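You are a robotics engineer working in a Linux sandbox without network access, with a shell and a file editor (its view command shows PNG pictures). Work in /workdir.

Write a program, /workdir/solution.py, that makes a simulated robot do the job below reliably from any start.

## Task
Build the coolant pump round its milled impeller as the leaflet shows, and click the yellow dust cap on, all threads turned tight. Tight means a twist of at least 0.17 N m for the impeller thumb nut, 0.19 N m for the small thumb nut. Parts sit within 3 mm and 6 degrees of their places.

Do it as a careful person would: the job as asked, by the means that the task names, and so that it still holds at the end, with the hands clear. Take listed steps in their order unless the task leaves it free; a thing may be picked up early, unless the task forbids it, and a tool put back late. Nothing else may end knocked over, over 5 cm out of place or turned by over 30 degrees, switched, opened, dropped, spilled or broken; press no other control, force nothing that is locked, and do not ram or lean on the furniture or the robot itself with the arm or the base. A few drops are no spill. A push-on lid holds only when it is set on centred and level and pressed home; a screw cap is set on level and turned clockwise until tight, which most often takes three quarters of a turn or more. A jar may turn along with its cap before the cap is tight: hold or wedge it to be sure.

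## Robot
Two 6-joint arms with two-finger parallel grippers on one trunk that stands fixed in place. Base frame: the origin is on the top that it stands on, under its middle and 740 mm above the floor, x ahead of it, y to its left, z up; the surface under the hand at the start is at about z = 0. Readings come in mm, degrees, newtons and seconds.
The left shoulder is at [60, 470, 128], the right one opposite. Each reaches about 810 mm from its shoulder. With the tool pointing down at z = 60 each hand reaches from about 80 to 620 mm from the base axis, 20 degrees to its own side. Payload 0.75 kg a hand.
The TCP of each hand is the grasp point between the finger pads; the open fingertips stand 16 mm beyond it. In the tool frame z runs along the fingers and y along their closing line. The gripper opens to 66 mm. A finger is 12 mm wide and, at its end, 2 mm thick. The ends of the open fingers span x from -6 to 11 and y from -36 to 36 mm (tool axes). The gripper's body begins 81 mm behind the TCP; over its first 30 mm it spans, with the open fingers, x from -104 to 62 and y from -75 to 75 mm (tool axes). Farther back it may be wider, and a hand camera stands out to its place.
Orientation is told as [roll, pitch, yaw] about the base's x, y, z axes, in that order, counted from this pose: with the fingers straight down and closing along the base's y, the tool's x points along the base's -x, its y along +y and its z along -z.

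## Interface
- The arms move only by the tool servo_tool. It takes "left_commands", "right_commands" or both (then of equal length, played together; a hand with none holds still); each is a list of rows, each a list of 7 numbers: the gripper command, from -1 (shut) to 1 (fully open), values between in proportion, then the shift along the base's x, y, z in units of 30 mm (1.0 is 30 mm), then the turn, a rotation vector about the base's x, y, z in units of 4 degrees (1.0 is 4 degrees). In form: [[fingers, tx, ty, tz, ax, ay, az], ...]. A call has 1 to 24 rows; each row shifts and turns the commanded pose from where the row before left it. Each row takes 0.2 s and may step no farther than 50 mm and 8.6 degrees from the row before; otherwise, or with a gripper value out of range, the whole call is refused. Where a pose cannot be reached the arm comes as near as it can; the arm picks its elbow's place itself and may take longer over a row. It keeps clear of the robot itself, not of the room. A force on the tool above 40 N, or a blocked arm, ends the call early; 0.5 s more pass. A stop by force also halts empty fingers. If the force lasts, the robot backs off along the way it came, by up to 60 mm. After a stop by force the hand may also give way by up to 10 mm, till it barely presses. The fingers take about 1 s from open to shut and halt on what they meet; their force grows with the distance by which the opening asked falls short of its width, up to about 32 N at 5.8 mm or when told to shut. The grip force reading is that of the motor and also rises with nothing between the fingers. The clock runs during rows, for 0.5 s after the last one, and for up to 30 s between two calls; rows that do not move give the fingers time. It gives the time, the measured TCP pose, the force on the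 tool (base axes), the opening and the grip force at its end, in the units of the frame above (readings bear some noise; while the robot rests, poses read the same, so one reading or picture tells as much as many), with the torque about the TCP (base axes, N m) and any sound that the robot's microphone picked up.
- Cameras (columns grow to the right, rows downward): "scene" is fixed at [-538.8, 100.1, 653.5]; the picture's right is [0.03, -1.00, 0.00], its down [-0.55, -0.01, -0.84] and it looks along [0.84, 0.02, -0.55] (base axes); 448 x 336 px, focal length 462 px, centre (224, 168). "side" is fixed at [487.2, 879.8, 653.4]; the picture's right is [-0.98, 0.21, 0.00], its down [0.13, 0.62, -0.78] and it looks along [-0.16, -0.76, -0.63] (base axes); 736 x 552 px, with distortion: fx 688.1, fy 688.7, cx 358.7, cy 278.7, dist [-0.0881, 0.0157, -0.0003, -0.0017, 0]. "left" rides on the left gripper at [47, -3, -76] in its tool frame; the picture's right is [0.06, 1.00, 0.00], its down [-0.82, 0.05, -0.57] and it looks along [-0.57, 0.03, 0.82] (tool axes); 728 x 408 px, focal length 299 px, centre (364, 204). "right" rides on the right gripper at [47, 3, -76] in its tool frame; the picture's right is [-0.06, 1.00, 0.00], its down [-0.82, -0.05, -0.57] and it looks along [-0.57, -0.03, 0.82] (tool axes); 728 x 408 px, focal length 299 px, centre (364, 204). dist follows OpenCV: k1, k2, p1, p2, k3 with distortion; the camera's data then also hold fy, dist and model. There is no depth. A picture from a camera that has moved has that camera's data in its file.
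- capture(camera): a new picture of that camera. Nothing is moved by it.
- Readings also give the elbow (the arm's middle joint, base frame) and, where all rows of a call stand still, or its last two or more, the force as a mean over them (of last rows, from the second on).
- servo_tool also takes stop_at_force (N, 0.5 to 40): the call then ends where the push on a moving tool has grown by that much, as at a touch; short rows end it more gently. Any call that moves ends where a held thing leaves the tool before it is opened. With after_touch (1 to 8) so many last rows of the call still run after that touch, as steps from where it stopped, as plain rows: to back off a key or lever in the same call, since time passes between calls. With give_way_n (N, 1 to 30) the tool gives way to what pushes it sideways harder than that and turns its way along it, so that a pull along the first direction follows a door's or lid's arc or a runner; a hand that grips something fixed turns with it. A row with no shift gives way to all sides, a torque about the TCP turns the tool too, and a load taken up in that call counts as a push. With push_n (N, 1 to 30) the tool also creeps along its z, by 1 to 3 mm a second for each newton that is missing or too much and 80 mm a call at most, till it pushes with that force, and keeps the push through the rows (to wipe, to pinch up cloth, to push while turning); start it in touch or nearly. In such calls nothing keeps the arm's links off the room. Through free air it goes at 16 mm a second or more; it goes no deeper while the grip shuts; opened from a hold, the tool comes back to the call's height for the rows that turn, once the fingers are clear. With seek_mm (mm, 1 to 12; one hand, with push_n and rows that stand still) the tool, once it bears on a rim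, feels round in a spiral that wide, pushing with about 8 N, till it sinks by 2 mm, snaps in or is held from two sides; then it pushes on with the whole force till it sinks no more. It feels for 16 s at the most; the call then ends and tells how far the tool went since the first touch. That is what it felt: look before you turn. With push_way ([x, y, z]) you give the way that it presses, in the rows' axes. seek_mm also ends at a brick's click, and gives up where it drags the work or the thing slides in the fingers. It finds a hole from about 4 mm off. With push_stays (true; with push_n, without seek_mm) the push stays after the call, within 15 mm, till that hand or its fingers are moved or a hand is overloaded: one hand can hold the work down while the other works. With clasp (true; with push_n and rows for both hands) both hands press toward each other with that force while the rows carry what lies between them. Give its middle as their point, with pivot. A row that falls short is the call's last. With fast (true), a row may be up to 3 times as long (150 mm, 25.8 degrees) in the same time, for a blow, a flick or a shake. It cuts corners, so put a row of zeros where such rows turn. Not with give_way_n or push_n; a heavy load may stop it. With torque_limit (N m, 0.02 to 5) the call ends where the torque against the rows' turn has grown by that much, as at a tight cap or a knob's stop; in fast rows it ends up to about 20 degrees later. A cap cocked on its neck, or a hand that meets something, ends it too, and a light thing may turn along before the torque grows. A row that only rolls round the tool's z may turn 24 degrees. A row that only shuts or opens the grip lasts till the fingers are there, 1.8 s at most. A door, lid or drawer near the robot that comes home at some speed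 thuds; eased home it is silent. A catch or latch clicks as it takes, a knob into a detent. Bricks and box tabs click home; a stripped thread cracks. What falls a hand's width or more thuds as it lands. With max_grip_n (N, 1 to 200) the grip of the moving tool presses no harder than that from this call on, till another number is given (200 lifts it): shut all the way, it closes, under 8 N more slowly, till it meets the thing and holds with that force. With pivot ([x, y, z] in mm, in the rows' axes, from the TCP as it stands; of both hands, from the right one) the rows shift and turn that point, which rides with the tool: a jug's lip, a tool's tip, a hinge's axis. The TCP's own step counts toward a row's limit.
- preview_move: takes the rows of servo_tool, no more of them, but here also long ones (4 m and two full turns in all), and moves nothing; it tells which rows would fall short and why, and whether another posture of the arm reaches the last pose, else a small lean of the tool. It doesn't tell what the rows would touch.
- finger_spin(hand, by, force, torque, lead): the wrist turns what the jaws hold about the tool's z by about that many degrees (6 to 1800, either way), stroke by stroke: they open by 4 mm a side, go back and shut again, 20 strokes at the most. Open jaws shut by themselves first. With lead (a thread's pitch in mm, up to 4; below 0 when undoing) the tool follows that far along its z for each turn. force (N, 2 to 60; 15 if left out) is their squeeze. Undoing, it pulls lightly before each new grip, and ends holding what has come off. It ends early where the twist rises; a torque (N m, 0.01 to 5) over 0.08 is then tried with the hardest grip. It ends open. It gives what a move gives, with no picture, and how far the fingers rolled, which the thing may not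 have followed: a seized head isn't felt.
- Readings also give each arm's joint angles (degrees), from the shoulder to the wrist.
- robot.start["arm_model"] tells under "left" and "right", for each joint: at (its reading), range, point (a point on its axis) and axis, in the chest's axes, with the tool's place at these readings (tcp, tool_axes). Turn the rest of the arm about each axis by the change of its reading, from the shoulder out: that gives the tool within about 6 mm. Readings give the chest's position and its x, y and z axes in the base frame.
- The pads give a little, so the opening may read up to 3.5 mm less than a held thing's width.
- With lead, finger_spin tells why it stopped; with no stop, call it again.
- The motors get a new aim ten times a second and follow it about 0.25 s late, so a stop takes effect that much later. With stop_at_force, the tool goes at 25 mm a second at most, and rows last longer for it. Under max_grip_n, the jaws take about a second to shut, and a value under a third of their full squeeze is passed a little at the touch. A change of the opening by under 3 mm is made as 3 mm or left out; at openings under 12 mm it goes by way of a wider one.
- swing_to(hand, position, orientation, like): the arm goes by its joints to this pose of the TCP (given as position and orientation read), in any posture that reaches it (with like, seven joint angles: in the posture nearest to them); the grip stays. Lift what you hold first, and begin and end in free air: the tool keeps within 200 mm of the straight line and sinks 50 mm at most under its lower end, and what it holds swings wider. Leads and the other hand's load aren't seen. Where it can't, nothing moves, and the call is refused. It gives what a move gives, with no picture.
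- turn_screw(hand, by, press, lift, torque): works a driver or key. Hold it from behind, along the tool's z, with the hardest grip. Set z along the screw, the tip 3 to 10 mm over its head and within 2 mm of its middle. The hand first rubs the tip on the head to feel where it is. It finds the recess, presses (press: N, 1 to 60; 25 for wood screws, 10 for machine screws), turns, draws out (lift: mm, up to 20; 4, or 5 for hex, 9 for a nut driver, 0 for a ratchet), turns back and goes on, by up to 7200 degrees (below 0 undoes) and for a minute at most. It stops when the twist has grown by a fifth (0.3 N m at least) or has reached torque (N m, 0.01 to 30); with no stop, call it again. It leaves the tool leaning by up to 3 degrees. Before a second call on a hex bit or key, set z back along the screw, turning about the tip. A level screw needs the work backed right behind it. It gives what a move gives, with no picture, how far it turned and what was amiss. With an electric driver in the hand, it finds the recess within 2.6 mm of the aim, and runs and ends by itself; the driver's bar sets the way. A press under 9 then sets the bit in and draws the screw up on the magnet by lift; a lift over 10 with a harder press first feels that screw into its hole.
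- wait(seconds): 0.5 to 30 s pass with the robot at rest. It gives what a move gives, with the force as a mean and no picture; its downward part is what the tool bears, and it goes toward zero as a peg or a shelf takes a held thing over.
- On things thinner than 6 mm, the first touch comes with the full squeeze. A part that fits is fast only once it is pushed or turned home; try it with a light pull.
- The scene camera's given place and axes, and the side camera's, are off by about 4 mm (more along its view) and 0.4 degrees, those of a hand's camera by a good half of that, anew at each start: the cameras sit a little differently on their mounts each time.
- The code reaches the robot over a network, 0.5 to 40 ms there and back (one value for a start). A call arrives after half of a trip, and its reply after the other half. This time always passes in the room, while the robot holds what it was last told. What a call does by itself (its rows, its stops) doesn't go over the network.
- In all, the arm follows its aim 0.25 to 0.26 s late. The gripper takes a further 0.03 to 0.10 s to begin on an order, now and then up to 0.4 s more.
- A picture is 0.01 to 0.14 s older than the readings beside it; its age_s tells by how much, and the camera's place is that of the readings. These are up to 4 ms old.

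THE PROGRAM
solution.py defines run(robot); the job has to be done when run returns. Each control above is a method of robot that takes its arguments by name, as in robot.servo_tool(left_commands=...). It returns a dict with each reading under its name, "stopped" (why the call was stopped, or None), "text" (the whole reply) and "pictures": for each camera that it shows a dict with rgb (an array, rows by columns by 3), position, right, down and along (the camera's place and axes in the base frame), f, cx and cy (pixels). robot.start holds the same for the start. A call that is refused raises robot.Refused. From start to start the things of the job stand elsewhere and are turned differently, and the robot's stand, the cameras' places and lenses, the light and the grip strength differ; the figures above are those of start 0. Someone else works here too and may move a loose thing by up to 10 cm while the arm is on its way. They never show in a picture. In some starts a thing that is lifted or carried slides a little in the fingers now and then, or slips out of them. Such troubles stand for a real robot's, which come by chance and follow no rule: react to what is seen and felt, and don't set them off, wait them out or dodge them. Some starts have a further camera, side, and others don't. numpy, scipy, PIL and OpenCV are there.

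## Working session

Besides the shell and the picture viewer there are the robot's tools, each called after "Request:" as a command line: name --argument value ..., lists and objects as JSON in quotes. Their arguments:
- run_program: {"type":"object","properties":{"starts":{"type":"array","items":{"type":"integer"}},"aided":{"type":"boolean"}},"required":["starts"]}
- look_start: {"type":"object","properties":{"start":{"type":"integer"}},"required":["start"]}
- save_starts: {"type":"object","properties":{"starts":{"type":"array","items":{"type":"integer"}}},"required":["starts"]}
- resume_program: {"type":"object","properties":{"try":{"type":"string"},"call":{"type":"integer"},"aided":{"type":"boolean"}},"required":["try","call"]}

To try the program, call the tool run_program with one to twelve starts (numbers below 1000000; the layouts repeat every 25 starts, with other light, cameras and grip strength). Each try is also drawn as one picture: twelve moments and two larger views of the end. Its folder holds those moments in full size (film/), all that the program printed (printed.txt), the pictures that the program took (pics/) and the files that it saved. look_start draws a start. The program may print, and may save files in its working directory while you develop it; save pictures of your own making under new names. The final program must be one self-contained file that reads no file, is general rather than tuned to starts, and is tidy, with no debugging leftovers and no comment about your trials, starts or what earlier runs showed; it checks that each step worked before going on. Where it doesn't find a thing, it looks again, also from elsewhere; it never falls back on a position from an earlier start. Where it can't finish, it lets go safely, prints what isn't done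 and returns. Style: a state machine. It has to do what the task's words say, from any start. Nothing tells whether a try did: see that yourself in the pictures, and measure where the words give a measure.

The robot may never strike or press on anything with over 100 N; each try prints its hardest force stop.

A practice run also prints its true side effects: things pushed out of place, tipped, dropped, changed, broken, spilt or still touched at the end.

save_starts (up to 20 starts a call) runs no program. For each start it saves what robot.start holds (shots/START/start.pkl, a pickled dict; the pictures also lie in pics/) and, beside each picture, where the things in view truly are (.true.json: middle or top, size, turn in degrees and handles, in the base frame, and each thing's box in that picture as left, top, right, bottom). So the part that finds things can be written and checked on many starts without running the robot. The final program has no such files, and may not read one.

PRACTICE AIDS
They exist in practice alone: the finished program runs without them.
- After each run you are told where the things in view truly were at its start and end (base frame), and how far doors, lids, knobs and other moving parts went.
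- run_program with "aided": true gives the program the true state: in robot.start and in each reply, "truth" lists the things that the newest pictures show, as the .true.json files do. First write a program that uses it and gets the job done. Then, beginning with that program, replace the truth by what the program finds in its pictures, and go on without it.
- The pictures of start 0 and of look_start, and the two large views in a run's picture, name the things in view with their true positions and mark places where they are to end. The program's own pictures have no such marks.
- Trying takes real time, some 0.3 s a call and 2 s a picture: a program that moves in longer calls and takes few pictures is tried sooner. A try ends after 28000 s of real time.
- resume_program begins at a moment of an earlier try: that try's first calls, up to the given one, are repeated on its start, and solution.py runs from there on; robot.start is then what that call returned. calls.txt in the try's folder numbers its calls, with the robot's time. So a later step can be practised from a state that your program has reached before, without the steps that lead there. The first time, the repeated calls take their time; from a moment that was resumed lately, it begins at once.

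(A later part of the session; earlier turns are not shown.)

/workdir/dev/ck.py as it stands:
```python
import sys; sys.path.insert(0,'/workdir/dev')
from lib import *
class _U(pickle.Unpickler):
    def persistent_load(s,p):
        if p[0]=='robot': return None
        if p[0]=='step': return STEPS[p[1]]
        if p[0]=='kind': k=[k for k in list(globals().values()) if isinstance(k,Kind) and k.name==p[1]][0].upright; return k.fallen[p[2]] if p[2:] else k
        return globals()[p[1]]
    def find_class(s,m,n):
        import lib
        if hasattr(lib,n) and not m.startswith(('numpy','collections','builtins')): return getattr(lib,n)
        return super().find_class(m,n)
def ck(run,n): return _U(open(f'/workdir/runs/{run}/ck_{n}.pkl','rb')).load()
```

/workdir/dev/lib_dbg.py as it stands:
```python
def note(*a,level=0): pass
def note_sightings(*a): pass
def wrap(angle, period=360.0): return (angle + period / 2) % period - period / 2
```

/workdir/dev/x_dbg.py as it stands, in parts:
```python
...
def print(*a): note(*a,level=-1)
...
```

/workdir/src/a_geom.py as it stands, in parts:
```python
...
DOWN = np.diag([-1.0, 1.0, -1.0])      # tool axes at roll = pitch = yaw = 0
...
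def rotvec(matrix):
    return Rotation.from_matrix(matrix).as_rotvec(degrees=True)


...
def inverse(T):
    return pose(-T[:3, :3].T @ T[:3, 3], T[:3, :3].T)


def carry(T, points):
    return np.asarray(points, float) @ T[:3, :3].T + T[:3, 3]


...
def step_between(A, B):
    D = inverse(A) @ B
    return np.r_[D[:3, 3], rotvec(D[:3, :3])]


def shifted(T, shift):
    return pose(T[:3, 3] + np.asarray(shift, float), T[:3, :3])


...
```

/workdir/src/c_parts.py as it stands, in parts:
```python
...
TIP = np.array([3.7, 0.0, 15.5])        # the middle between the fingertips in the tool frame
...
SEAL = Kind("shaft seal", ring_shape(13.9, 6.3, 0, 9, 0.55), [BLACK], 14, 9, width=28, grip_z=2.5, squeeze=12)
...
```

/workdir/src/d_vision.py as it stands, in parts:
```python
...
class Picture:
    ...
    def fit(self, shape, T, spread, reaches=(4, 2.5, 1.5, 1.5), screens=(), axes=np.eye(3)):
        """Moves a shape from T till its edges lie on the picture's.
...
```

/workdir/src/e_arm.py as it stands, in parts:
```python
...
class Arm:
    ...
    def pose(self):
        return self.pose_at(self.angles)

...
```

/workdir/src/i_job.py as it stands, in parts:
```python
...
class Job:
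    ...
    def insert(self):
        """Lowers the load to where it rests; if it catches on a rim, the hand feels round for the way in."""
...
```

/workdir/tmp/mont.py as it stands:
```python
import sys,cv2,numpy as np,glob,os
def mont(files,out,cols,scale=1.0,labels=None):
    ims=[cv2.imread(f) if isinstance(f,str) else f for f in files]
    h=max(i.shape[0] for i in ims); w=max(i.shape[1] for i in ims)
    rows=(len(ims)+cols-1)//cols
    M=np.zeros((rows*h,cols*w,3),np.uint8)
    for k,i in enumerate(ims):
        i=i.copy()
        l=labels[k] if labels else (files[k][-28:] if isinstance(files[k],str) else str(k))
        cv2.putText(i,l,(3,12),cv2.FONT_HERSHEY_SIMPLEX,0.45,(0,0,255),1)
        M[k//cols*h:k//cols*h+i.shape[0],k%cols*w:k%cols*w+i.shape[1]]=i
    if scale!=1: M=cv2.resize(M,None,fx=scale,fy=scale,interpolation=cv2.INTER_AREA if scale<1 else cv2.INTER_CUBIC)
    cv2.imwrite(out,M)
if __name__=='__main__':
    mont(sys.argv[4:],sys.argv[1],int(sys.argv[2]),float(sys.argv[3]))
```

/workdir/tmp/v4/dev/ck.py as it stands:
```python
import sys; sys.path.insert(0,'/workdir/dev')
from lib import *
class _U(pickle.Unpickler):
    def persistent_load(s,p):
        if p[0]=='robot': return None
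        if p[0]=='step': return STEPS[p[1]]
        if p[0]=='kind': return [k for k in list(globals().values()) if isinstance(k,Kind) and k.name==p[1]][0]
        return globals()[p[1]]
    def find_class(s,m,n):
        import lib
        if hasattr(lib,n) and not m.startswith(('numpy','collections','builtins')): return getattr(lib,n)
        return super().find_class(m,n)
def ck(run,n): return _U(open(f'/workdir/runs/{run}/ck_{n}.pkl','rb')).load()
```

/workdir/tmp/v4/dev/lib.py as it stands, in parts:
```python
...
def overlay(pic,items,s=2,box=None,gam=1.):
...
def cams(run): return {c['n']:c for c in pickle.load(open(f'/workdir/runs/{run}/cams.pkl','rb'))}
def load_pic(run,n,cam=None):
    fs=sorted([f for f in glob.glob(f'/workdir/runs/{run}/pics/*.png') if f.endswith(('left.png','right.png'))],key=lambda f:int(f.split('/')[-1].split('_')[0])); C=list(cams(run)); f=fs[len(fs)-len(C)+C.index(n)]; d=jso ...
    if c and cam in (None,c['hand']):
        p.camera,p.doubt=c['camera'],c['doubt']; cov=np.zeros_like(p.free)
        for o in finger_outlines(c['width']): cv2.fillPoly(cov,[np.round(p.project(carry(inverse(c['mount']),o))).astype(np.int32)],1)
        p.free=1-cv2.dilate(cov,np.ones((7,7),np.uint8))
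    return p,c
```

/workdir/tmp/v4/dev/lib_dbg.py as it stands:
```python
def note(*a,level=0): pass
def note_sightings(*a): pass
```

View /workdir/tmp/a.png

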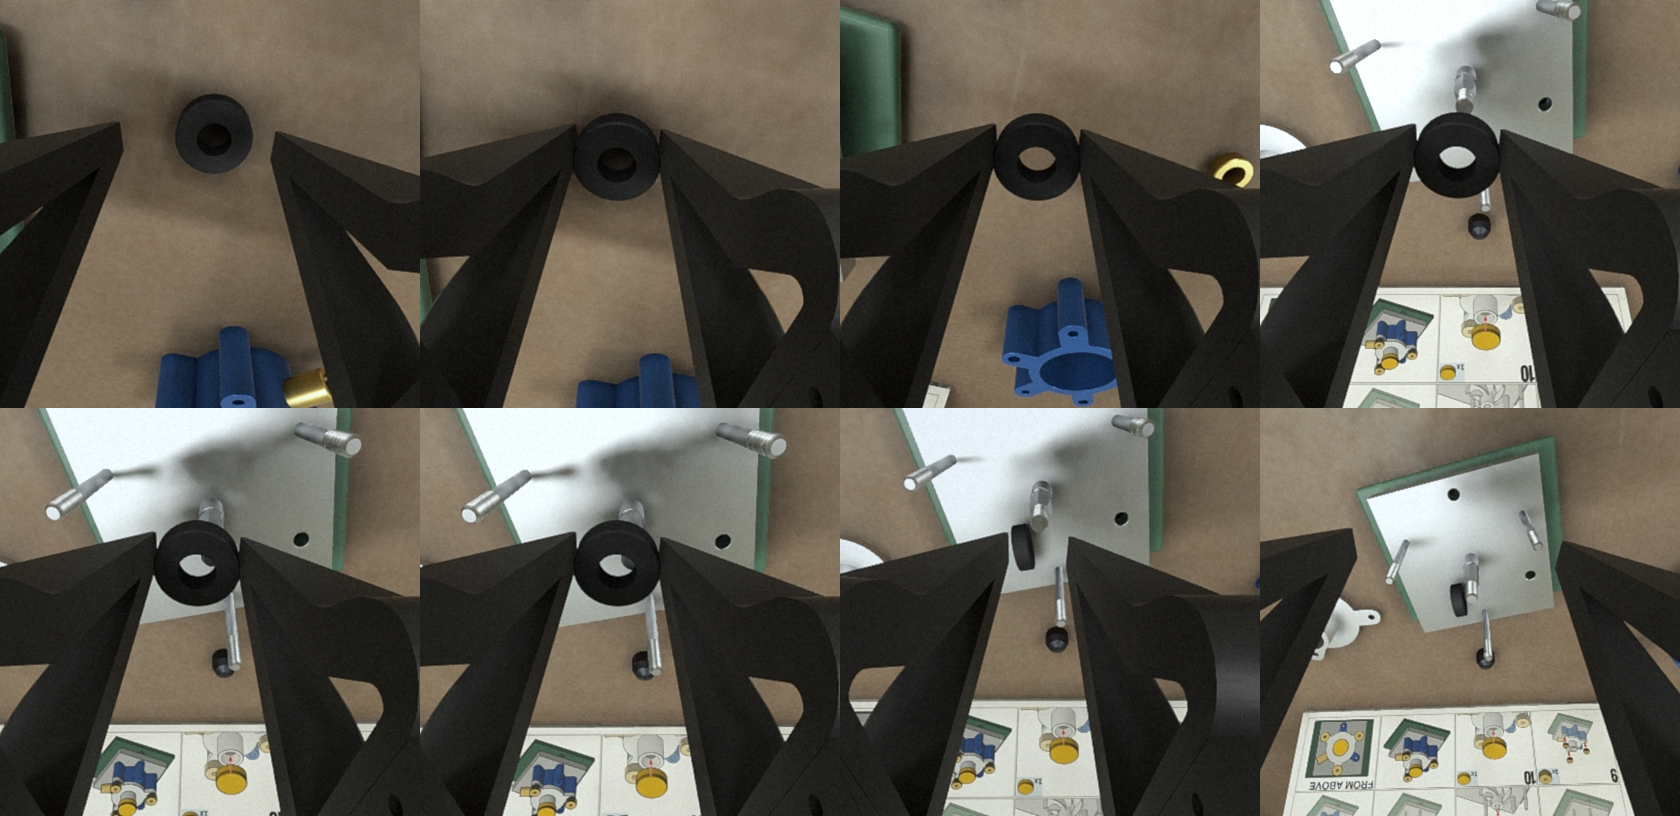

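```bash
cd /workdir && cat dev/lib.py; for r in 019_start103 020_start214 020_start217 026_start320 026_start321 033_start401 033_start409 040_start600 040_start608 042_start20801 042_start20802 043_start30034 046_start41014; do echo "-- $r"; grep -E "==|slipped|stopped:" runs/$r/log.txt | grep -B3 slipped | cut -c1-130 | uniq; done; sed -n '/\[298\]/,/\[345\]/p' runs/046_start41014/log.txt | cut -c1-200 | grep -v "^[23]"
```

```text
import sys,glob,pickle,json,time
sys.path.insert(0,'/workdir/tmp')
for _f in sorted(glob.glob('/workdir/src/*.py')): exec(compile(open(_f).read(),_f,'exec'))
np.set_printoptions(suppress=True,precision=2,linewidth=190)
from mont import mont
exec(open('/workdir/dev/lib_dbg.py').read())
def overlay(pic,items,s=2,box=None,gam=1.):
    im=cv2.resize(pic.rgb[:,:,::-1],None,fx=s,fy=s,interpolation=cv2.INTER_CUBIC)
    if gam!=1: im=cv2.convertScaleAbs((im/255.)**gam*255)
    for it in items:
        sh,T=it[:2]; scr=it[2] if len(it)>2 else ()
        _,P,uv,n,w=pic.visible_edges(sh,T,scr)
        if not len(uv): continue
        off,st,br=pic.find_edges(uv,n,1.5)
        for p,o,t in zip(uv,off,st):
            cv2.circle(im,tuple(int(x) for x in np.round(((p+.5)*s-.5)*16)),int(16*max(1,s/3)),(0,255,0) if abs(o)<.8 and t>3 else (0,0,255),-1,cv2.LINE_AA,4)
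    if box: im=im[int(box[1]*s):int(box[3]*s),int(box[0]*s):int(box[2]*s)]
    return im
def read_pose(r,h): return pose(r[h+'_position'],Rotation.from_euler('xyz',r[h+'_orientation'],degrees=True).as_matrix()@DOWN)
def shape_fit(make,par,free,views,rounds=6,reach=(3,2,1.5,1.5,1.5,1.5),spread=(30,30,30,8,8,8),sig=2.,verbose=True):
    """views: list of [pic,T,extra]; joint GN over shape params and poses"""
    par=dict(par); p0=dict(par)
    for it in range(rounds):
        A=np.eye(len(free))/sig**2; bb=np.array([(p0[k]-par[k])/sig**2 for k in free]); sc=[]
        for v in views:
            pic=v[0]; ex=v[2:] ; sh=make(par,*ex)
            f=pic.fit(sh,v[1],spread,reaches=(reach[min(it,len(reach)-1)],)); v[1]=T=f.T; sc.append(f.share)
            idx,P,uv,n,w=pic.visible_edges(sh,T); r=reach[min(it,len(reach)-1)]
            if len(idx)<8: continue
            off,st,br=pic.find_edges(uv,n,r); eye=inverse(T)[:3,3]
            Js=[]
            for k in free:
                P2=make({**par,k:par[k]+.01},*ex).edges(eye)[0][idx]; Js.append(((pic.project(carry(T,P2))-uv)*n).sum(1)/.01)
            Jp=[((pic.project(carry(nudge(T,np.eye(6)[i]*.01),P))-uv)*n).sum(1)/.01 for i in range(6)]+[-br]
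            Js=np.array(Js).T; Jp=np.array(Jp).T
            W=w*st**2/(st**2+9)/(1+(off/(r/2.5))**2)**2/.25
            Hp=Jp.T@(Jp*W[:,None])+np.diag(1/np.r_[spread,.25]**2); C=Js.T@(Jp*W[:,None]); Hi=np.linalg.inv(Hp)
            A+=Js.T@(Js*W[:,None])-C@Hi@C.T; bb+=Js.T@(W*off)-C@Hi@(Jp.T@(W*off))
        d=np.linalg.solve(A,bb)
        for k,x in zip(free,d): par[k]+=x
    if verbose:
        sd=np.sqrt(np.diag(np.linalg.inv(A)))
        print('share',np.round(sc,2)); print(', '.join(f'{k}={par[k]:.2f}±{s:.2f}' for k,s in zip(free,sd)))
    return par
KINDS={'shaft seal':SEAL,'bronze spacer':SPACER,'milled impeller':IMPELLER,'dowel pin':PIN,'pump casing':CASING,'inlet cover':COVER,'impeller thumb nut':IMPELLER_NUT,'dust cap':CAP,'small thumb nut':NUT,'dowel holder':HOLDER}
def judge(thing,truth,tol=30):
    c=[(norm(np.array(t['centre'][:2])-thing.T[:2,3]),t['name']) for t in truth if t['name'] in KINDS and t['name']!='dowel pin']
    d,n=min(c); return ('ok' if KINDS[n] is thing.kind else n) if d<tol else 'none',d
def cams(run): return {c['n']:c for c in pickle.load(open(f'/workdir/runs/{run}/cams.pkl','rb'))}
def load_pic(run,n,cam=None):
    fs=sorted([f for f in glob.glob(f'/workdir/runs/{run}/pics/*.png') if f.endswith(('left.png','right.png'))],key=lambda f:int(f.split('/')[-1].split('_')[0])); C=list(cams(run)); f=fs[len(fs)-len(C)+C.index(n)]; d=json.load(open(f[:-4]+'.json')); d['rgb']=cv2.imread(f)[:,:,::-1]; p=Picture(d); c=cams(run).get(n)
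    if c and cam in (None,c['hand']):
        p.camera,p.doubt=c['camera'],c['doubt']; cov=np.zeros_like(p.free)
        for o in finger_outlines(c['width']): cv2.fillPoly(cov,[np.round(p.project(carry(inverse(c['mount']),o))).astype(np.int32)],1)
        p.free=1-cv2.dilate(cov,np.ones((7,7),np.uint8))
    return p,c
-- 019_start103
0 [231] == approach impeller thumb nut t=0
0 [234] == pick impeller thumb nut t=0
0 [245]   stopped: stopped in row 7 (left hand): the held thing left the tool; the commanded pose is now the measured one
-1 [245] Trouble: the impeller thumb nut has slipped out of the fingers
-- 020_start214
0 [269] == pick impeller thumb nut t=0
0 [282] == align impeller thumb nut t=0
0 [283]   stopped: stopped in row 5 (right hand): the held thing left the tool; the commanded pose is now the measured one
-1 [283] Trouble: the impeller thumb nut has slipped out of the fingers
-- 020_start217
0 [255] == approach impeller thumb nut t=264
0 [258] == pick impeller thumb nut t=0
0 [269]   stopped: stopped in row 4 (left hand): the held thing left the tool; the commanded pose is now the measured one
-1 [269] Trouble: the impeller thumb nut has slipped out of the fingers
--
0 [361] == approach casing t=0
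0 [365] == pick casing t=0
0 [377]   stopped: stopped in row 3 (left hand): the held thing left the tool; the commanded pose is now the measured one
-1 [377] Trouble: the casing has slipped out of the fingers
-- 026_start320
0 [90] == approach bronze spacer t=0
0 [94] == pick bronze spacer t=0
0 [106]   stopped: stopped in row 4 (left hand): the held thing left the tool; the commanded pose is now the measured one
-1 [106] Trouble: the bronze spacer has slipped out of the fingers
--
0 [714] == approach small thumb nut t=0
0 [718] == pick small thumb nut t=0
0 [730]   stopped: stopped in row 4 (left hand): the held thing left the tool; the commanded pose is now the measured one
-1 [730] Trouble: the small thumb nut has slipped out of the fingers
-- 026_start321
0 [437] == approach inlet cover t=0
0 [444] == pick inlet cover t=0
0 [456]   stopped: stopped in row 4 (right hand): the held thing left the tool; the commanded pose is now the measured one
-1 [456] Trouble: the inlet cover has slipped out of the fingers
-- 033_start401
0 [527] == pick small thumb nut t=0
0 [540] == align small thumb nut t=0
0 [542]   stopped: stopped in row 6 (left hand): the held thing left the tool; the commanded pose is now the measured one
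-1 [542] Trouble: the small thumb nut has slipped out of the fingers
-- 033_start409
0 [326] == approach impeller t=0
0 [330] == pick impeller t=0
0 [342]   stopped: stopped in row 1 (left hand): the held thing left the tool; the commanded pose is now the measured one
-1 [342] Trouble: the impeller has slipped out of the fingers
--
0 [356] == pick impeller t=0
0 [369] == align impeller t=0
0 [371]   stopped: stopped in row 13 (left hand): the held thing left the tool; the commanded pose is now the measured one
-1 [371] Trouble: the impeller has slipped out of the fingers
-- 040_start600
0 [273] == approach impeller thumb nut t=0
0 [277] == pick impeller thumb nut t=0
0 [288]   stopped: stopped in row 4 (left hand): the held thing left the tool; the commanded pose is now the measured one
-1 [288] Trouble: the impeller thumb nut has slipped out of the fingers
-- 040_start608
0 [642] == approach small thumb nut t=0
0 [646] == pick small thumb nut t=0
0 [657]   stopped: stopped in row 4 (left hand): the held thing left the tool; the commanded pose is now the measured one
-1 [657] Trouble: the small thumb nut has slipped out of the fingers
-- 042_start20801
0 [212] == approach impeller t=0
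0 [216] == pick impeller t=0
0 [227]   stopped: stopped in row 4 (left hand): the held thing left the tool; the commanded pose is now the measured one
-1 [227] Trouble: the impeller has slipped out of the fingers
-- 042_start20802
0 [233] == approach impeller t=0
0 [240] == pick impeller t=0
0 [251]   stopped: stopped in row 3 (left hand): the held thing left the tool; the commanded pose is now the measured one
-1 [251] Trouble: the impeller has slipped out of the fingers
-- 043_start30034
0 [450] == approach inlet cover t=518
0 [457] == pick inlet cover t=0
0 [468]   stopped: stopped in row 4 (left hand): the held thing left the tool; the commanded pose is now the measured one
-1 [468] Trouble: the inlet cover has slipped out of the fingers
-- 046_start41014
0 [283] == pick impeller thumb nut t=0
0 [296] == align impeller thumb nut t=0
0 [298]   stopped: stopped in row 5 (right hand): the held thing left the tool; the commanded pose is now the measured one
-1 [298] Trouble: the impeller thumb nut has slipped out of the fingers
0 [298] SOUND ['heard: thud']
0 [298]   stopped: stopped in row 5 (right hand): the held thing left the tool; the commanded pose is now the measured one
-1 [298] Trouble: the impeller thumb nut has slipped out of the fingers
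0 [298] == recover impeller thumb nut t=314
0 [301] == carry_on impeller thumb nut t=317
0 [301] == find impeller thumb nut t=317
0 [301] == search impeller thumb nut t=317
1 [305]   sees casing-casing 449,85 0.86/0.4, dowel-holder 25,-214 0.84/0.3, inlet-cover 201,-262 0.75/0.3, small-nut -67,-145 0.86/0.3, small-nut -83,-350 0.84/0.3, small-nut 251,253 0.82/0.5, impell
1 [305]   sees casing-casing 437,86 0.80/0.4, dowel-holder 5,-217 0.85/0.5, inlet-cover 187,-262 0.78/0.5, small-nut 238,253 0.82/0.4, small-nut -87,-147 0.79/0.6, small-nut -104,-355 0.77/0.6, dust-c
0 [305] == find impeller thumb nut t=0
0 [305] == approach impeller thumb nut t=0
0 [305]  plan right lean 0 direct True [ 58.5  25.9  94.5  -0.4  59.2 -48.9] [295.6 -94.7  -0.5]
1 [309]   sees impeller-nut 295,-101 0.55/1.8
1 [309]  plan right lean 0 direct True [ 58.1  25.3  96.   -0.4  58.3 -49.3] [ 295.3 -100.8   -2.6]
0 [310] == pick impeller thumb nut t=0
1 [314]   spot share 0.48 [-0.5 -1.3  0.4 -0.  -0.   0. ]
1 [318]   at grasp [ 0.3 -0.1  0.5 -0.1  0.2  0. ]
0 [320]   load share 0.14 [-0.1  0.3  0.2 -0.1 -0.1  0. ] w 20.30
0 [323]   load share 0.40 [ 0.1  0.4  0.3 -0.2 -0.   0. ] w 20.30
0 [323] == align impeller thumb nut t=0
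1 [323]   overview [ 98.3 121.4  91.2  84.8  94.6  88.2  80.1  81.2]
1 [326]   load share 0.52 [ 0.   0.   0.1  0.1  0.  -0. ] w 20.30
1 [326]   pedestal True share 0.61 n 104 [-0.4  0.9 -2.2  0.2  0.3  0.1]
1 [331]   pedestal True share 0.66 n 57 [-0.5 -0.2  0.1 -0.2  0.5 -0. ]
0 [333]   load share 0.49 [-0.  -0.1  0.1 -0.3 -0.1  0. ] w 20.30
1 [335]   off 2 [-0.4  0.1  1.6] [ 0.4 -0.4 -0. ]
0 [335] == insert impeller thumb nut t=0
1 [340]   lower 3 [ 0.4  0.2 -0.5] [3.4, 12.0, 12.4]
0 [340] == screw impeller thumb nut t=371
1 [342]   stroke 214 tip [0.3 1.9 8. ] j6 149 w 20.4 Tq 0.05 [-1.3, -1.6, -3.1] [-2.6  0.3  0.6  1.5  1.3  3.6]
1 [346]   recentre [ 0.7 -0.2  2.5] [-0.1  0.5  1.5]
1 [349]   stroke 514 tip [-0.   0.5  7.7] j6 149 w 20.3 Tq 0.04 [-3.6, -8.3, -2.0] [-0.8  0.1  0.3 -0.3 -0.2  3. ]
1 [355]   stroke 813 tip [0.  0.8 8.1] j6 149 w 20.3 Tq 0.01 [1.4, 4.2, 1.9] [-0.7  0.   0.4 -0.7 -0.7  4.8]
1 [361]   stroke 1113 tip [0.6 1.9 8. ] j6 149 w 20.4 Tq -0.01 [2.0, 3.8, -0.8] [-1.   0.   0.1 -1.4  0.6  4.5]
1 [367]   stroke 1412 tip [0.3 1.7 7.9] j6 149 w 20.4 Tq 0.03 [-0.4, -1.4, 0.1] [-1.2 -0.   0.1 -0.3  0.3  3.5]
1 [371]   recentre [-0.3 -1.1 -2.9] [-0.7 -0.3  0.1]
1 [374]   stroke 1712 tip [0.  1.2 4.4] j6 149 w 20.3 Tq 0.04 [3.2, 9.9, -0.5] [-1.7 -0.3 -0.1  0.1  1.1  4.2]
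1 [380]   stroke 1955 tip [-0.5  0.9  4.3] j6 93 w 20.4 Tq 0.02 [0.5, 2.5, 0.4] [-0.3 -0.3 -0.3 -1.1  0.6  6.5]
1 [381]   stroke 2013 tip [0.1 1.  4.1] j6 151 w 20.4 Tq 0.05 [3.4, 9.1, -0.2] [-0.2 -0.3 -0.2 -0.4  1.   2. ]
1 [387]   stroke 2112 tip [-0.2  0.2  4.9] j6 -50 w 20.4 Tq 0.01 [-1.1, -2.3, 0.4] [ 0.2 -0.2 -0.5 -0.5  0.6  2.4]
1 [388]   stroke 2168 tip [-0.4  0.4  4.7] j6 6 w 20.4 Tq -0.14 [1.4, 8.9, 5.6] [-0.5  1.1  0.7 -0.   0.2 -1. ]
1 [390]   tighten j6 7.2 Tq 0.279
1 [391]   tighten j6 9.9 Tq 0.287
-1 [391] Tight: impeller thumb nut, 0.28 N m, 6.0 turns
0 [391] == release impeller thumb nut t=457
0 [394] == check impeller thumb nut t=460
1 [395]   pedestal True share 0.70 n 113 [ 1.  -0.1  0.8 -0.1 -0.3 -0.1]
0 [395]  CHECK impeller thumb nut share 0.67 n 38 [ 0.4  0.4 -0.9 -0.7  0.6 -0. ] seat 0.67 others 0.62
0 [395]    truth impeller thumb nut [-0.  0. 99.] [89.0, 110.0] tilt 0 ped [205.0, -21.0] -135.00
0 [395] == next_step casing t=0
0 [395] == find casing t=0
0 [395] == approach casing t=0
0 [395]  plan left lean 0 direct True [ -48.2   37.1   70.3    0.7   73.6 -127. ] [437.4  79.   -4. ]
1 [401]   sees casing-casing 438,77 0.87/1.4
1 [401]  plan left lean 0 direct True [ -48.3   37.3   69.6    0.7   74.2 -127.3] [437.6  77.3  -1.3]
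0 [402] == pick casing t=0
1 [406]   spot share 0.90 [ 0.   0.8  0.6 -0.3  0.  -0.2]
1 [410]   at grasp [-0.  -0.3  0.1  0.  -0.2  0.1]
1 [412]   load share 0.88 [-0.3  0.5  0.1 -0.4  0.1  0.3] w 8.30
1 [415]   load share 0.87 [-0.2  0.2 -0.2  0.1  0.3  0.3] w 8.30
0 [415] == align casing t=0
1 [415]   overview [34.9 40.8 62.4 66.2 33.9 38.5 39.7 42.2]
1 [419]   load share 0.82 [-0.   0.1 -0.1  0.1 -0.1  0.1] w 8.30
1 [419]   pedestal True share 0.78 n 42 [ 0.1 -0.1 -1.6 -0.2 -1.  -0.5]
1 [424]   pedestal True share 0.77 n 34 [-0.  -0.2  0.2 -0.  -0.   0. ]
1 [426]   load share 0.82 [-0.   0.1  0.   0.   0.   0. ] w 8.30
1 [428]   off 2 [-0.2 -1.3  2.6] [-0.3 -0.3 -0.2]
0 [428] == back_off casing t=0
0 [429] == align casing t=497
1 [429]   overview [34.9 41.4 62.4 66.  33.9 38.5 41.  41.7]
1 [432]   load share 0.80 [-0.  0. -0. -0.  0. -0.] w 8.30
1 [432]   pedestal True share 0.82 n 41 [ 0.3  0.2  0.8 -0.2 -0.3 -0.2]
1 [437]   pedestal True share 0.77 n 36 [ 0.1 -0.2 -0.1 -0.1 -0.  -0. ]
1 [439]   load share 0.80 [-0.  0. -0. -0.  0.  0.] w 8.30
1 [441]   off 2 [ 0.2 -1.1  1.3] [-0.1 -0.3  0.1]
0 [441] == insert casing t=0
1 [460]   lower 3.00 [2.2 0.5 0.4] [3.2, -11.2, 15.8]
0 [460] == release casing t=521
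0 [463] == check casing t=525
1 [464]   pedestal True share 0.78 n 73 [ 0.1 -0.2  1.3 -0.  -0.1  0.1]
0 [464]  CHECK casing share 0.86 n 92 [ 0.3  0.6  0.3 -0.  -0.4 -0.1] seat 0.86 others 0.87
0 [464]    truth pump casing [ 1.4  1.4 60. ] [40.0, 80.0] tilt 0 ped [205.0, -21.0] -135.00
0 [464] == next_step inlet cover t=0
0 [464] == find inlet cover t=0
0 [464] == approach inlet cover t=0
0 [464]  plan right lean 0 direct True [ 58.9  -8.7 139.4  -0.4  48.8 -19.7] [ 185.4 -268.5    0.1]
1 [470]   sees inlet-cover 184,-269 0.80/1.4, dowel-holder 5,-223 0.68/1.3
1 [470]  plan right lean 0 direct True [ 59.1  -8.7 139.7  -0.4  48.5 -19.4] [ 184.2 -268.9   -1.2]
0 [471] == pick inlet cover t=0
1 [475]   spot share 0.87 [ 0.5 -0.2  0.6 -0.2  0.2  0. ]
1 [479]   at grasp [ 0.8  0.  -0.5 -0.   0.2  0.4]
1 [481]   load share 0.88 [ 0.  -0.1  0.2 -0.2  0.2 -0.1] w 34.40
1 [484]   load share 0.73 [ 0.   0.   0.2  0.1 -0.2 -0. ] w 34.40
0 [484] == align inlet cover t=0
1 [484]   overview [30.6 35.2 14.9 12.  26.1  4.1 87.2 56.7]
1 [487]   load share 0.81 [ 0.  -0.  -0.   0.1  0.2 -0. ] w 34.40
1 [487]   pedestal True share 0.66 n 82 [-0.4 -1.2 -0.5 -0.2 -0.6 -0.2]
1 [494]   pedestal True share 0.87 n 30 [ 1.8  0.7 -0.2 -0.5 -0.3  0.2]
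1 [496]   load share 0.73 [-0.1  0.1 -0.   0.   0.   0.1] w 34.40
1 [498]   off 2 [-0.2  0.3 -0.9] [ 0.1 -0.1 -0.3]
0 [498] == insert inlet cover t=0
1 [508]   lower 3.00 [ 0.2  0.1 -0.6] [4.1, 15.5, 10.2]
0 [508] == release inlet cover t=578
0 [511] == check inlet cover t=582
1 [512]   pedestal True share 0.72 n 62 [ 0.4  0.1  0.6 -0.4 -0.2  0. ]
0 [512]  CHECK inlet cover share 0.76 n 72 [-0.  -0.4  0.2 -0.2  0.2 -0. ] seat 0.76 others 0.27
0 [512]    truth inlet cover [11.3 -5.7 99. ] [80.0, 118.0] tilt 0 ped [205.0, -21.0] -135.00
0 [512] == next_step small thumb nut t=0
0 [512] == find small thumb nut t=0
0 [512] == approach small thumb nut t=0
0 [512]  plan right lean 0 direct True [115.2  10.8 117.7  -0.5  50.8  -7.4] [ -86.6 -152.8   -0.5]
1 [516]   sees small-nut -87,-153 0.70/1.8
1 [516]  plan right lean 0 direct True [115.3  10.8 117.6  -0.6  51.   -7.2] [ -87.4 -153.     0.2]
0 [517] == pick small thumb nut t=0
1 [521]   spot share 0.73 [-0.3 -0.1  1.7  0.2  0.  -0. ]
1 [525]   at grasp [ 0.8 -0.1 -0.5  0.1  0.   0.3]
1 [527]   load share 0.74 [ 0.2 -0.  -0.1  0.6  0.4 -0. ] w 23.40
1 [530]   load share 0.72 [-0.   0.1 -0.1  0.3  0.3  0. ] w 23.40
0 [530] == align small thumb nut t=0
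1 [530]   overview [109.3 105.8  79.7  85.9  81.8  77.4 101.   98.8]
1 [533]   load share 0.71 [-0.   0.1 -0.3 -0.4 -0.2 -0. ] w 23.40
1 [533]   pedestal True share 0.63 n 105 [-2.  -1.  -1.5 -0.3  0.2 -0.1]
1 [538]   pedestal True share 0.63 n 88 [ 0.8 -0.5 -0.7 -0.4  0.2 -0.1]
1 [540]   load share 0.71 [-0.   0.  -0.1 -0.  -0.   0. ] w 23.40
1 [542]   off 2 [-0.2  0.2 -0.1] [-0.   0.1  0.2]
0 [542] == insert small thumb nut t=0
1 [545]   lower 3 [-0.1 -0.1  1.1] [1.8, 4.8, 12.9]
0 [545] == screw small thumb nut t=617
1 [547]   stroke 205 tip [ 0.1  1.  14.5] j6 149 w 23.2 Tq -0.03 [1.6, 5.9, 0.8] [ 0.5  0.5  0.3 -2.8  1.6  3.4]
1 [553]   stroke 503 tip [-0.4  0.8 12.9] j6 149 w 23.2 Tq 0.03 [0.1, 3.0, -0.1] [ 0.6  0.3 -0.3 -2.7  1.3  3.6]
1 [559]   stroke 802 tip [-0.2  1.5 12.4] j6 149 w 23.2 Tq 0.04 [-3.6, -0.6, -0.5] [-0.3  0.2 -0.1 -2.3  0.6  4.2]
1 [563]   recentre [-1.8 -1.6 -1.4] [-0.3  1.1  1.7]
1 [566]   stroke 1101 tip [-0.1 -0.   8.5] j6 149 w 23.2 Tq 0.07 [-3.0, 0.9, 0.1] [ 0.2  0.2  0.2 -1.6  1.6  2.7]
1 [570]   recentre [-0.8  1.5  2.7] [-1.2  0.6 -0.1]
1 [573]   stroke 1399 tip [-0.3  0.9 11.6] j6 149 w 23.2 Tq 0.04 [-0.9, 1.9, 0.8] [-0.9 -0.2 -0.2 -2.1  0.8  4. ]
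1 [579]   stroke 1699 tip [-0.3  1.1 11.5] j6 150 w 23.2 Tq 0.02 [0.9, 4.7, 0.7] [-1.2 -0.2 -0.4 -2.7  1.5  1. ]
1 [583]   recentre [-2.2 -0.3 -3.3] [-2.4  0.6 -0.8]
1 [586]   stroke 1997 tip [-0.1  1.   8.5] j6 149 w 23.2 Tq 0.05 [-4.0, -1.4, 0.1] [-1.4  0.3 -0.1 -3.7  1.7  4.1]
1 [590]   recentre [-2.1  0.8 -0.6] [-1.8  0.6 -0.7]
1 [593]   stroke 2100 tip [ 0.4 -0.9  8.3] j6 -46 w 23.4 Tq 0.03 [-3.7, -4.9, -0.4] [-0.6  0.3 -0.1 -1.3 -0.7  2.2]
1 [594]   stroke 2171 tip [-0.7 -0.6  8.3] j6 25 w 23.4 Tq -0.14 [2.5, 6.2, 3.9] [ 0.9  1.3  0.3 -0.3  0.6 -1. ]
1 [596]   tighten j6 26.4 Tq 0.331
1 [597]   tighten j6 28.8 Tq 0.279
-1 [597] Tight: small thumb nut, 0.30 N m, 6.0 turns
0 [597] == release small thumb nut t=702
0 [600] == check small thumb nut t=705
1 [601]   pedestal True share 0.60 n 85 [ 0.5  0.1  0.4 -0.1  0.  -0.2]
0 [601]  CHECK small thumb nut share 0.79 n 54 [ 0.   0.1  1.9  0.  -0.3 -0. ] seat 0.79 others 0.78
0 [601]    truth small thumb nut [ 0.  53.7 96. ] [88.0, 104.0] tilt 0 ped [205.0, -21.0] -135.00
0 [601] == next_step small thumb nut t=0
0 [601] == find small thumb nut t=0
0 [601] == approach small thumb nut t=0
0 [601]  plan left lean 0 direct True [-51.5   0.9 131.7   0.6  48.4  -2.4] [236.9 246.6  -0.4]
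1 [607]   sees small-nut 238,246 0.74/1.9
1 [607]  plan left lean 0 direct True [-51.4   1.3 131.6   0.6  48.2  -2.3] [238.2 246.1  -1.5]
0 [608] == pick small thumb nut t=0
1 [612]   spot share 0.76 [ 0.2  0.5  1.6 -0.  -0.1  0. ]
1 [616]   at grasp [-0.1  0.8 -0.6  0.1 -0.  -0.3]
1 [618]   load share 0.78 [-0.1  0.2  0.1 -0.8 -0.8  0. ] w 23.20
1 [621]   load share 0.73 [-0.   0.  -0.1  0.1  0.1  0. ] w 23.20
0 [621] == align small thumb nut t=0
1 [621]   overview [111.3 138.2  98.  113.4  96.3  96.5  71.   73. ]
1 [624]   load share 0.70 [ 0.1  0.  -0.1  0.1  0.   0. ] w 23.20
1 [624]   pedestal True share 0.75 n 111 [ 0.6  0.7 -0.  -0.1  0.1  0.3]
1 [629]   pedestal True share 0.71 n 77 [-0.8 -0.3 -0.3  0.1  0.1 -0. ]
1 [631]   load share 0.67 [ 0.  -0.1  0.1 -0.3 -0.6  0. ] w 23.20
1 [633]   off 2 [0.3 0.2 2.7] [-0.5 -0.9  0. ]
0 [633] == insert small thumb nut t=0
1 [639]   lower 3 [-0.9 -0.5  0.8] [5.0, -13.0, 9.5]
0 [639] == screw small thumb nut t=746
1 [641]   stroke 200 tip [ 0.6  0.3 13.5] j6 149 w 23.2 Tq 0.02 [1.6, -5.9, 2.5] [-0.8 -0.3  0.3 -1.6  0.4  3.3]
1 [647]   stroke 499 tip [ 0.4  0.7 12.4] j6 149 w 23.2 Tq 0.06 [2.4, -6.9, 2.7] [-0.4 -0.3 -0.3  1.1  1.3  3.6]
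1 [653]   stroke 798 tip [ 0.8 -0.2 12. ] j6 149 w 23.2 Tq 0.02 [-1.9, 2.0, 0.3] [-0.  -0.3 -0.2  0.9  1.4  3. ]
1 [657]   recentre [-1.9 -0.8 -0.8] [-1.1 -1.4  5.8]
1 [658]   recentre [-1.1 -1.4  5.8] [-0.6 -0.9  3.4]
1 [661]   stroke 1097 tip [ 0.8 -0.1  7.8] j6 149 w 23.2 Tq 0.01 [-0.9, -2.5, -0.9] [-0.1 -0.3 -0.4 -0.1  1.1  4.1]
1 [667]   stroke 1396 tip [0.7 0.4 8.1] j6 149 w 23.2 Tq -0.00 [0.2, -2.9, -0.7] [ 0.5 -0.3 -0.2  0.4  0.4  4.1]
1 [671]   recentre [-1.6 -1.6  1. ] [-1.  -0.8  2.8]
1 [674]   stroke 1695 tip [0.5 0.1 6. ] j6 149 w 23.2 Tq 0.04 [1.8, -6.6, 1.3] [ 0.3 -0.3  0.1 -0.   0.9  2.4]
1 [678]   recentre [-1.3 -1.   2.7] [-0.9 -0.8  2.1]
1 [681]   stroke 1994 tip [ 0.9 -0.1  6.2] j6 149 w 23.2 Tq 0.01 [0.3, -2.9, -0.3] [-0.3 -0.3 -0.5  0.4  1.2  3.8]
1 [685]   recentre [-2.1  0.5  0.4] [-2.   0.3  0.6]
1 [688]   stroke 2099 tip [-0.7  1.6  7.2] j6 -45 w 23.2 Tq 0.05 [-2.0, 2.1, 1.8] [ 1.4 -0.2 -0.3  2.7 -1.7  3.7]
1 [689]   stroke 2167 tip [1.1 2.  6.9] j6 23 w 23.2 Tq -0.19 [3.1, -5.9, 3.8] [-0.7  0.8  0.5 -0.5  0.7 -1. ]
1 [691]   tighten j6 24.6 Tq 0.250
1 [692]   tighten j6 27.1 Tq 0.321
-1 [692] Tight: small thumb nut, 0.29 N m, 6.0 turns
0 [692] == release small thumb nut t=829
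0 [695] == check small thumb nut t=832
1 [696]   pedestal True share 0.74 n 119 [-0.3 -0.4  1.1 -0.1 -0.1 -0. ]
0 [696]  CHECK small thumb nut share 0.80 n 54 [ 0.5  0.4  1.8 -0.9  0.2  0. ] seat 0.80 others 0.31
0 [696]    truth small thumb nut [-46.  -26.2  96. ] [88.0, 104.0] tilt 0 ped [205.0, -21.0] -135.00
0 [696] == next_step small thumb nut t=0
0 [696] == find small thumb nut t=0
0 [696] == approach small thumb nut t=0
0 [696]  plan right lean 0 direct True [ 145.5  -13.7  148.5   -0.9   44.4 -111.9] [-104.2 -355.3   -1.4]
1 [703]   sees small-nut -106,-360 0.76/1.8
1 [703]  plan right lean 0 direct True [ 146.9  -14.2  148.5   -0.9   44.9 -110.5] [-106.4 -359.6    0.4]
0 [704] == pick small thumb nut t=0
1 [708]   spot share 0.63 [-0.3  0.5  1.9 -0.1  0.1  0. ]
1 [712]   at grasp [ 0.5 -0.5 -0.4 -0.1  0.   0.1]
1 [714]   load share 0.72 [-0.1 -0.2 -0.1  0.3 -0.   0. ] w 23.20
1 [717]   load share 0.66 [-0.1 -0.1  0.  -0.  -0.1  0. ] w 23.20
0 [717] == align small thumb nut t=0
1 [717]   overview [ 67.2  71.8  94.3 105.5 144.2 157.1 157.4 160. ]
1 [720]   load share 0.77 [ 0.1  0.   0.2 -1.   0.3 -0. ] w 23.20
1 [720]   pedestal True share 0.64 n 68 [-2.7 -1.6  0.8 -0.7  0.5 -0.2]
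1 [725]   pedestal True share 0.62 n 48 [ 1.2 -0.1 -0.2 -0.8  0.1 -0.2]
1 [727]   load share 0.78 [-0.1 -0.   0.3 -0.7  0.2 -0. ] w 23.20
1 [729]   off 2 [ 0.4 -0.1  0.7] [-0.2  0.8  0.3]
0 [729] == insert small thumb nut t=0
1 [733]   lower 3.00 [0.3 0.4 1.1] [1.1, 9.4, 16.1]
0 [733] == screw small thumb nut t=878
1 [735]   stroke 268 tip [-0.8 -0.3 13.3] j6 149 w 23.2 Tq 0.01 [0.9, 1.5, -1.1] [-1.7  0.5  0.1  0.9  0.7  2.7]
1 [741]   stroke 568 tip [-0.  -0.3 12.6] j6 150 w 23.2 Tq 0.01 [0.8, -1.5, 0.1] [-0.4  0.2  0.1  1.6 -0.5  3.1]
1 [747]   stroke 867 tip [-0.2 -0.3 12.5] j6 150 w 23.2 Tq 0.04 [-0.1, -0.7, 0.0] [-1.1  0.2 -0.1  2.4  0.2  4.3]
1 [753]   stroke 1166 tip [-0.5 -0.2 12.3] j6 150 w 23.2 Tq 0.02 [-0.2, -5.8, 0.1] [-1.7  0.2 -0.1  2.8  0.5  1.4]
1 [757]   recentre [ 0.6 -0.1 -1.9] [ 0.5  0.  -0.5]
1 [760]   stroke 1466 tip [ 0.1 -0.3 10.3] j6 149 w 23.2 Tq 0.04 [-0.9, -6.3, 0.5] [ 0.6  0.3 -0.4 -0.8  0.6  2.6]
1 [766]   stroke 1765 tip [-0.3 -0.3 10.2] j6 149 w 23.2 Tq -0.04 [1.2, 4.8, 4.9] [ 0.3  0.1  0.  -1.2 -0.3  4.3]
1 [772]   stroke 2065 tip [-0.5 -0.3  9.8] j6 150 w 23.2 Tq 0.03 [0.9, 3.3, 0.7] [ 0.2  0.2 -0.2 -0.1  0.2  1. ]
1 [778]   stroke 2099 tip [-0.3 -0.4  9.6] j6 -116 w 23.2 Tq 0.05 [-1.1, -6.0, -0.2] [ 0.5  0.2 -0.4 -0.3  0.4  4.7]
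1 [779]   stroke 2170 tip [-0.3 -0.4  9.5] j6 -45 w 23.2 Tq -0.20 [-2.0, -5.9, -0.4] [ 0.8  1.   0.5 -1.4  0.5 -1. ]
1 [781]   tighten j6 -43.2 Tq 0.238
1 [782]   tighten j6 -41.3 Tq 0.323
-1 [782] Tight: small thumb nut, 0.28 N m, 6.0 turns
0 [782] == release small thumb nut t=956
0 [785] == check small thumb nut t=960
1 [786]   pedestal True share 0.66 n 91 [ 0.1  0.9  0.3  0.1  0.5 -0. ]
0 [786]  CHECK small thumb nut share 0.74 n 54 [ 0.   0.2  1.7  0.   0.9 -0. ] seat 0.74 others 0.74
0 [786]    truth small thumb nut [ 46.  -26.2  96. ] [88.0, 104.0] tilt 0 ped [205.0, -21.0] -135.00
0 [786] == next_step dust cap t=0
0 [786] == find dust cap t=0
0 [786] == approach dust cap t=0
0 [786]  plan right lean 8 direct True [ 90.4 -17.6 153.1  -0.4  51.5  -2.3] [  59.5 -326.3    0.4]
1 [789]   sees dust-cap 59,-334 0.95/1.8, dowel-holder 5,-224 0.77/1.4
1 [789]  plan right lean 8 direct True [ 90.6 -19.7 154.5  -0.3  52.2  -2.1] [  58.9 -334.5    1.6]
0 [790] == pick dust cap t=0
1 [794]   spot share 0.82 [-0.3  2.1  0.4  0.1 -0.   0. ]
1 [798]   at grasp [-0.  -0.1  0.2 -0.   0.2 -0.1]
1 [800]   load share 0.71 [ 0.   0.3  0.1  0.2 -0.  -0. ] w 40.30
1 [803]   load share 0.68 [ 0.1  0.2 -0.3  0.2 -0.  -0. ] w 40.30
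0 [803] == align dust cap t=0
1 [803]   overview [112.8 115.8 134.9 117.6 106.3  93.2 129.3 126.8]
1 [806]   load share 0.69 [ 0.   0.3 -0.8 -0.3 -0.2  0.3] w 40.30
1 [806]   pedestal True share 0.72 n 112 [-0.9 -0.6 -0.1  0.1 -0.2  0.1]
1 [811]   pedestal True share 0.71 n 128 [ 1.8  0.3  0.3  0.2 -0.3 -0.1]
1 [813]   load share 0.70 [ 0.  -0.1  0.1  0.2 -0.2 -0. ] w 40.30
1 [815]   off 2 [-0.4 -0.2  1.2] [ 0.4 -0.2 -0.1]
0 [815] == insert dust cap t=0
0 [827] == press dust cap t=997
0 [827]   cap rests [ 0.6  0.9 -5.7]
0 [838] SOUND ['heard: snap']
0 [838] == release dust cap t=1009
0 [841] == check dust cap t=1013
1 [842]   pedestal True share 0.70 n 174 [ 1.2  0.2  0.7  0.1 -0.2 -0. ]
0 [842]  CHECK dust cap share 0.81 n 47 [-0.  -0.3 -0.7  0.6  0.  -0. ] seat 0.81 others 0.82
0 [842]    truth dust cap [  0.7   0.7 115. ] [108.0, 121.0] tilt 0 ped [205.0, -21.0] -135.00
-1 [842] The cap has clicked on.
0 [842] == next_step  t=0
0 [842] == finish  t=0
-1 [844] The pump is built.
```

```bash
cd /workdir && cat > tmp/h1.py <<'EOF'
import sys; sys.path.insert(0,'/workdir/dev')
from ck import *
run='046_start41020'
n,truth,job,name=ck(run,55)
arm=job.arm; print(carry(arm.held,[0,0,0]), rotvec(arm.held[:3,:3]@DOWN))
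ims=[]
for k in (52,55,58,65):
    p,c=load_pic(run,k); back=inverse(c['mount'])
    best=None
    for dx in np.arange(-9,9,1.5):
      for dz in (-3,0,3):
        st=shifted(arm.held,[dx,0,dz])
        f=p.fit(SEAL.shape,back@st,(2,1,2,2,5,3),(7,4,2.5,1.5,1.5),(),st[:3,:3])
        if best is None or f.worth>best.worth: best=f
    print(k,round(best.share,2),best.count,step_between(pose(TIP),c['mount']@best.T@inverse(arm.held)@pose(TIP)),(c['mount']@best.T)[:3,3])
    ims.append(np.vstack([overlay(p,[(SEAL.shape,back@arm.held)],3,(290,90,440,220),0.6),overlay(p,[(SEAL.shape,best.T)],3,(290,90,440,220),0.6)]))
cv2.imwrite('tmp/a.png',np.hstack(ims))
# where seals sat in other runs
import glob
R={}
for r in sorted(glob.glob('/workdir/runs/04[0236]_*')):
    r=r.split('/')[-1]; last=None
    for n,c in cams(r).items():
        if c['load'] and last is None: first=c['held']
        if c['load'] and last is not None and last['load'] and last.get('k',0)==0:
            R.setdefault(c['load'],[]).append(step_between(pose(TIP),c['held']@inverse(first)@pose(TIP))); c['k']=1
        elif c['load'] and last is not None and last['load']: c['k']=1
        last=c if c['load'] else None
for k,v in R.items():
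    v=np.array(v); print(k,len(v),'min',v.min(0),'max',v.max(0))
EOF
python3 tmp/h1.py
```

```text
[ 2.64  0.14 17.16] [ -0.14   0.13 -29.99]
52 0.19 47.0 [-6.4   0.1   1.03  1.19  4.06 -0.  ] [-3.64  0.2  18.27]
55 0.23 49.0 [-7.52  0.12  2.5   0.01  1.91 -0.  ] [-4.83  0.26 19.7 ]
58 0.24 48.5 [-5.15  0.9  -0.2   0.62  1.33 -0.  ] [-2.47  1.02 16.99]
65 0.21 50.0 [-7.67  0.25  3.58 -1.02  2.36  0.  ] [-4.96  0.42 20.79]
shaft seal 42 min [-0.38 -0.12 -0.37 -0.14 -0.38 -0.01] max [0.44 0.08 0.5  0.17 0.42 0.04]
bronze spacer 41 min [-0.4  -0.04 -1.2  -0.13 -2.15 -0.01] max [ 0.54  0.09  0.18  0.28 -0.    0.19]
dowel pin 83 min [-0.63 -0.5  -2.86 -1.76 -1.83 -1.07] max [1.59 0.34 1.71 0.7  4.16 1.59]
impeller 41 min [-0.29 -0.03 -0.36 -0.17 -0.34 -0.21] max [0.42 0.09 0.32 0.38 0.17 0.21]
impeller thumb nut 50 min [-0.35 -0.16 -0.42 -0.1  -0.42 -0.02] max [0.47 0.16 0.1  0.18 0.24 0.01]
casing 41 min [-0.57 -0.46 -0.54 -0.49 -0.22 -1.4 ] max [1.31 0.47 0.58 0.91 0.52 2.25]
inlet cover 45 min [-0.92 -0.1  -0.51 -0.44 -0.29 -0.16] max [0.2  0.09 0.43 0.31 0.26 0.47]
small thumb nut 161 min [-0.41 -0.16 -0.66 -0.2  -1.29 -0.01] max [0.46 0.14 0.4  0.2  0.52 0.01]
dust cap 40 min [-0.96 -0.09 -0.64 -0.18 -3.73 -0.11] max [1.42 0.11 0.37 0.68 0.03 1.51]
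```

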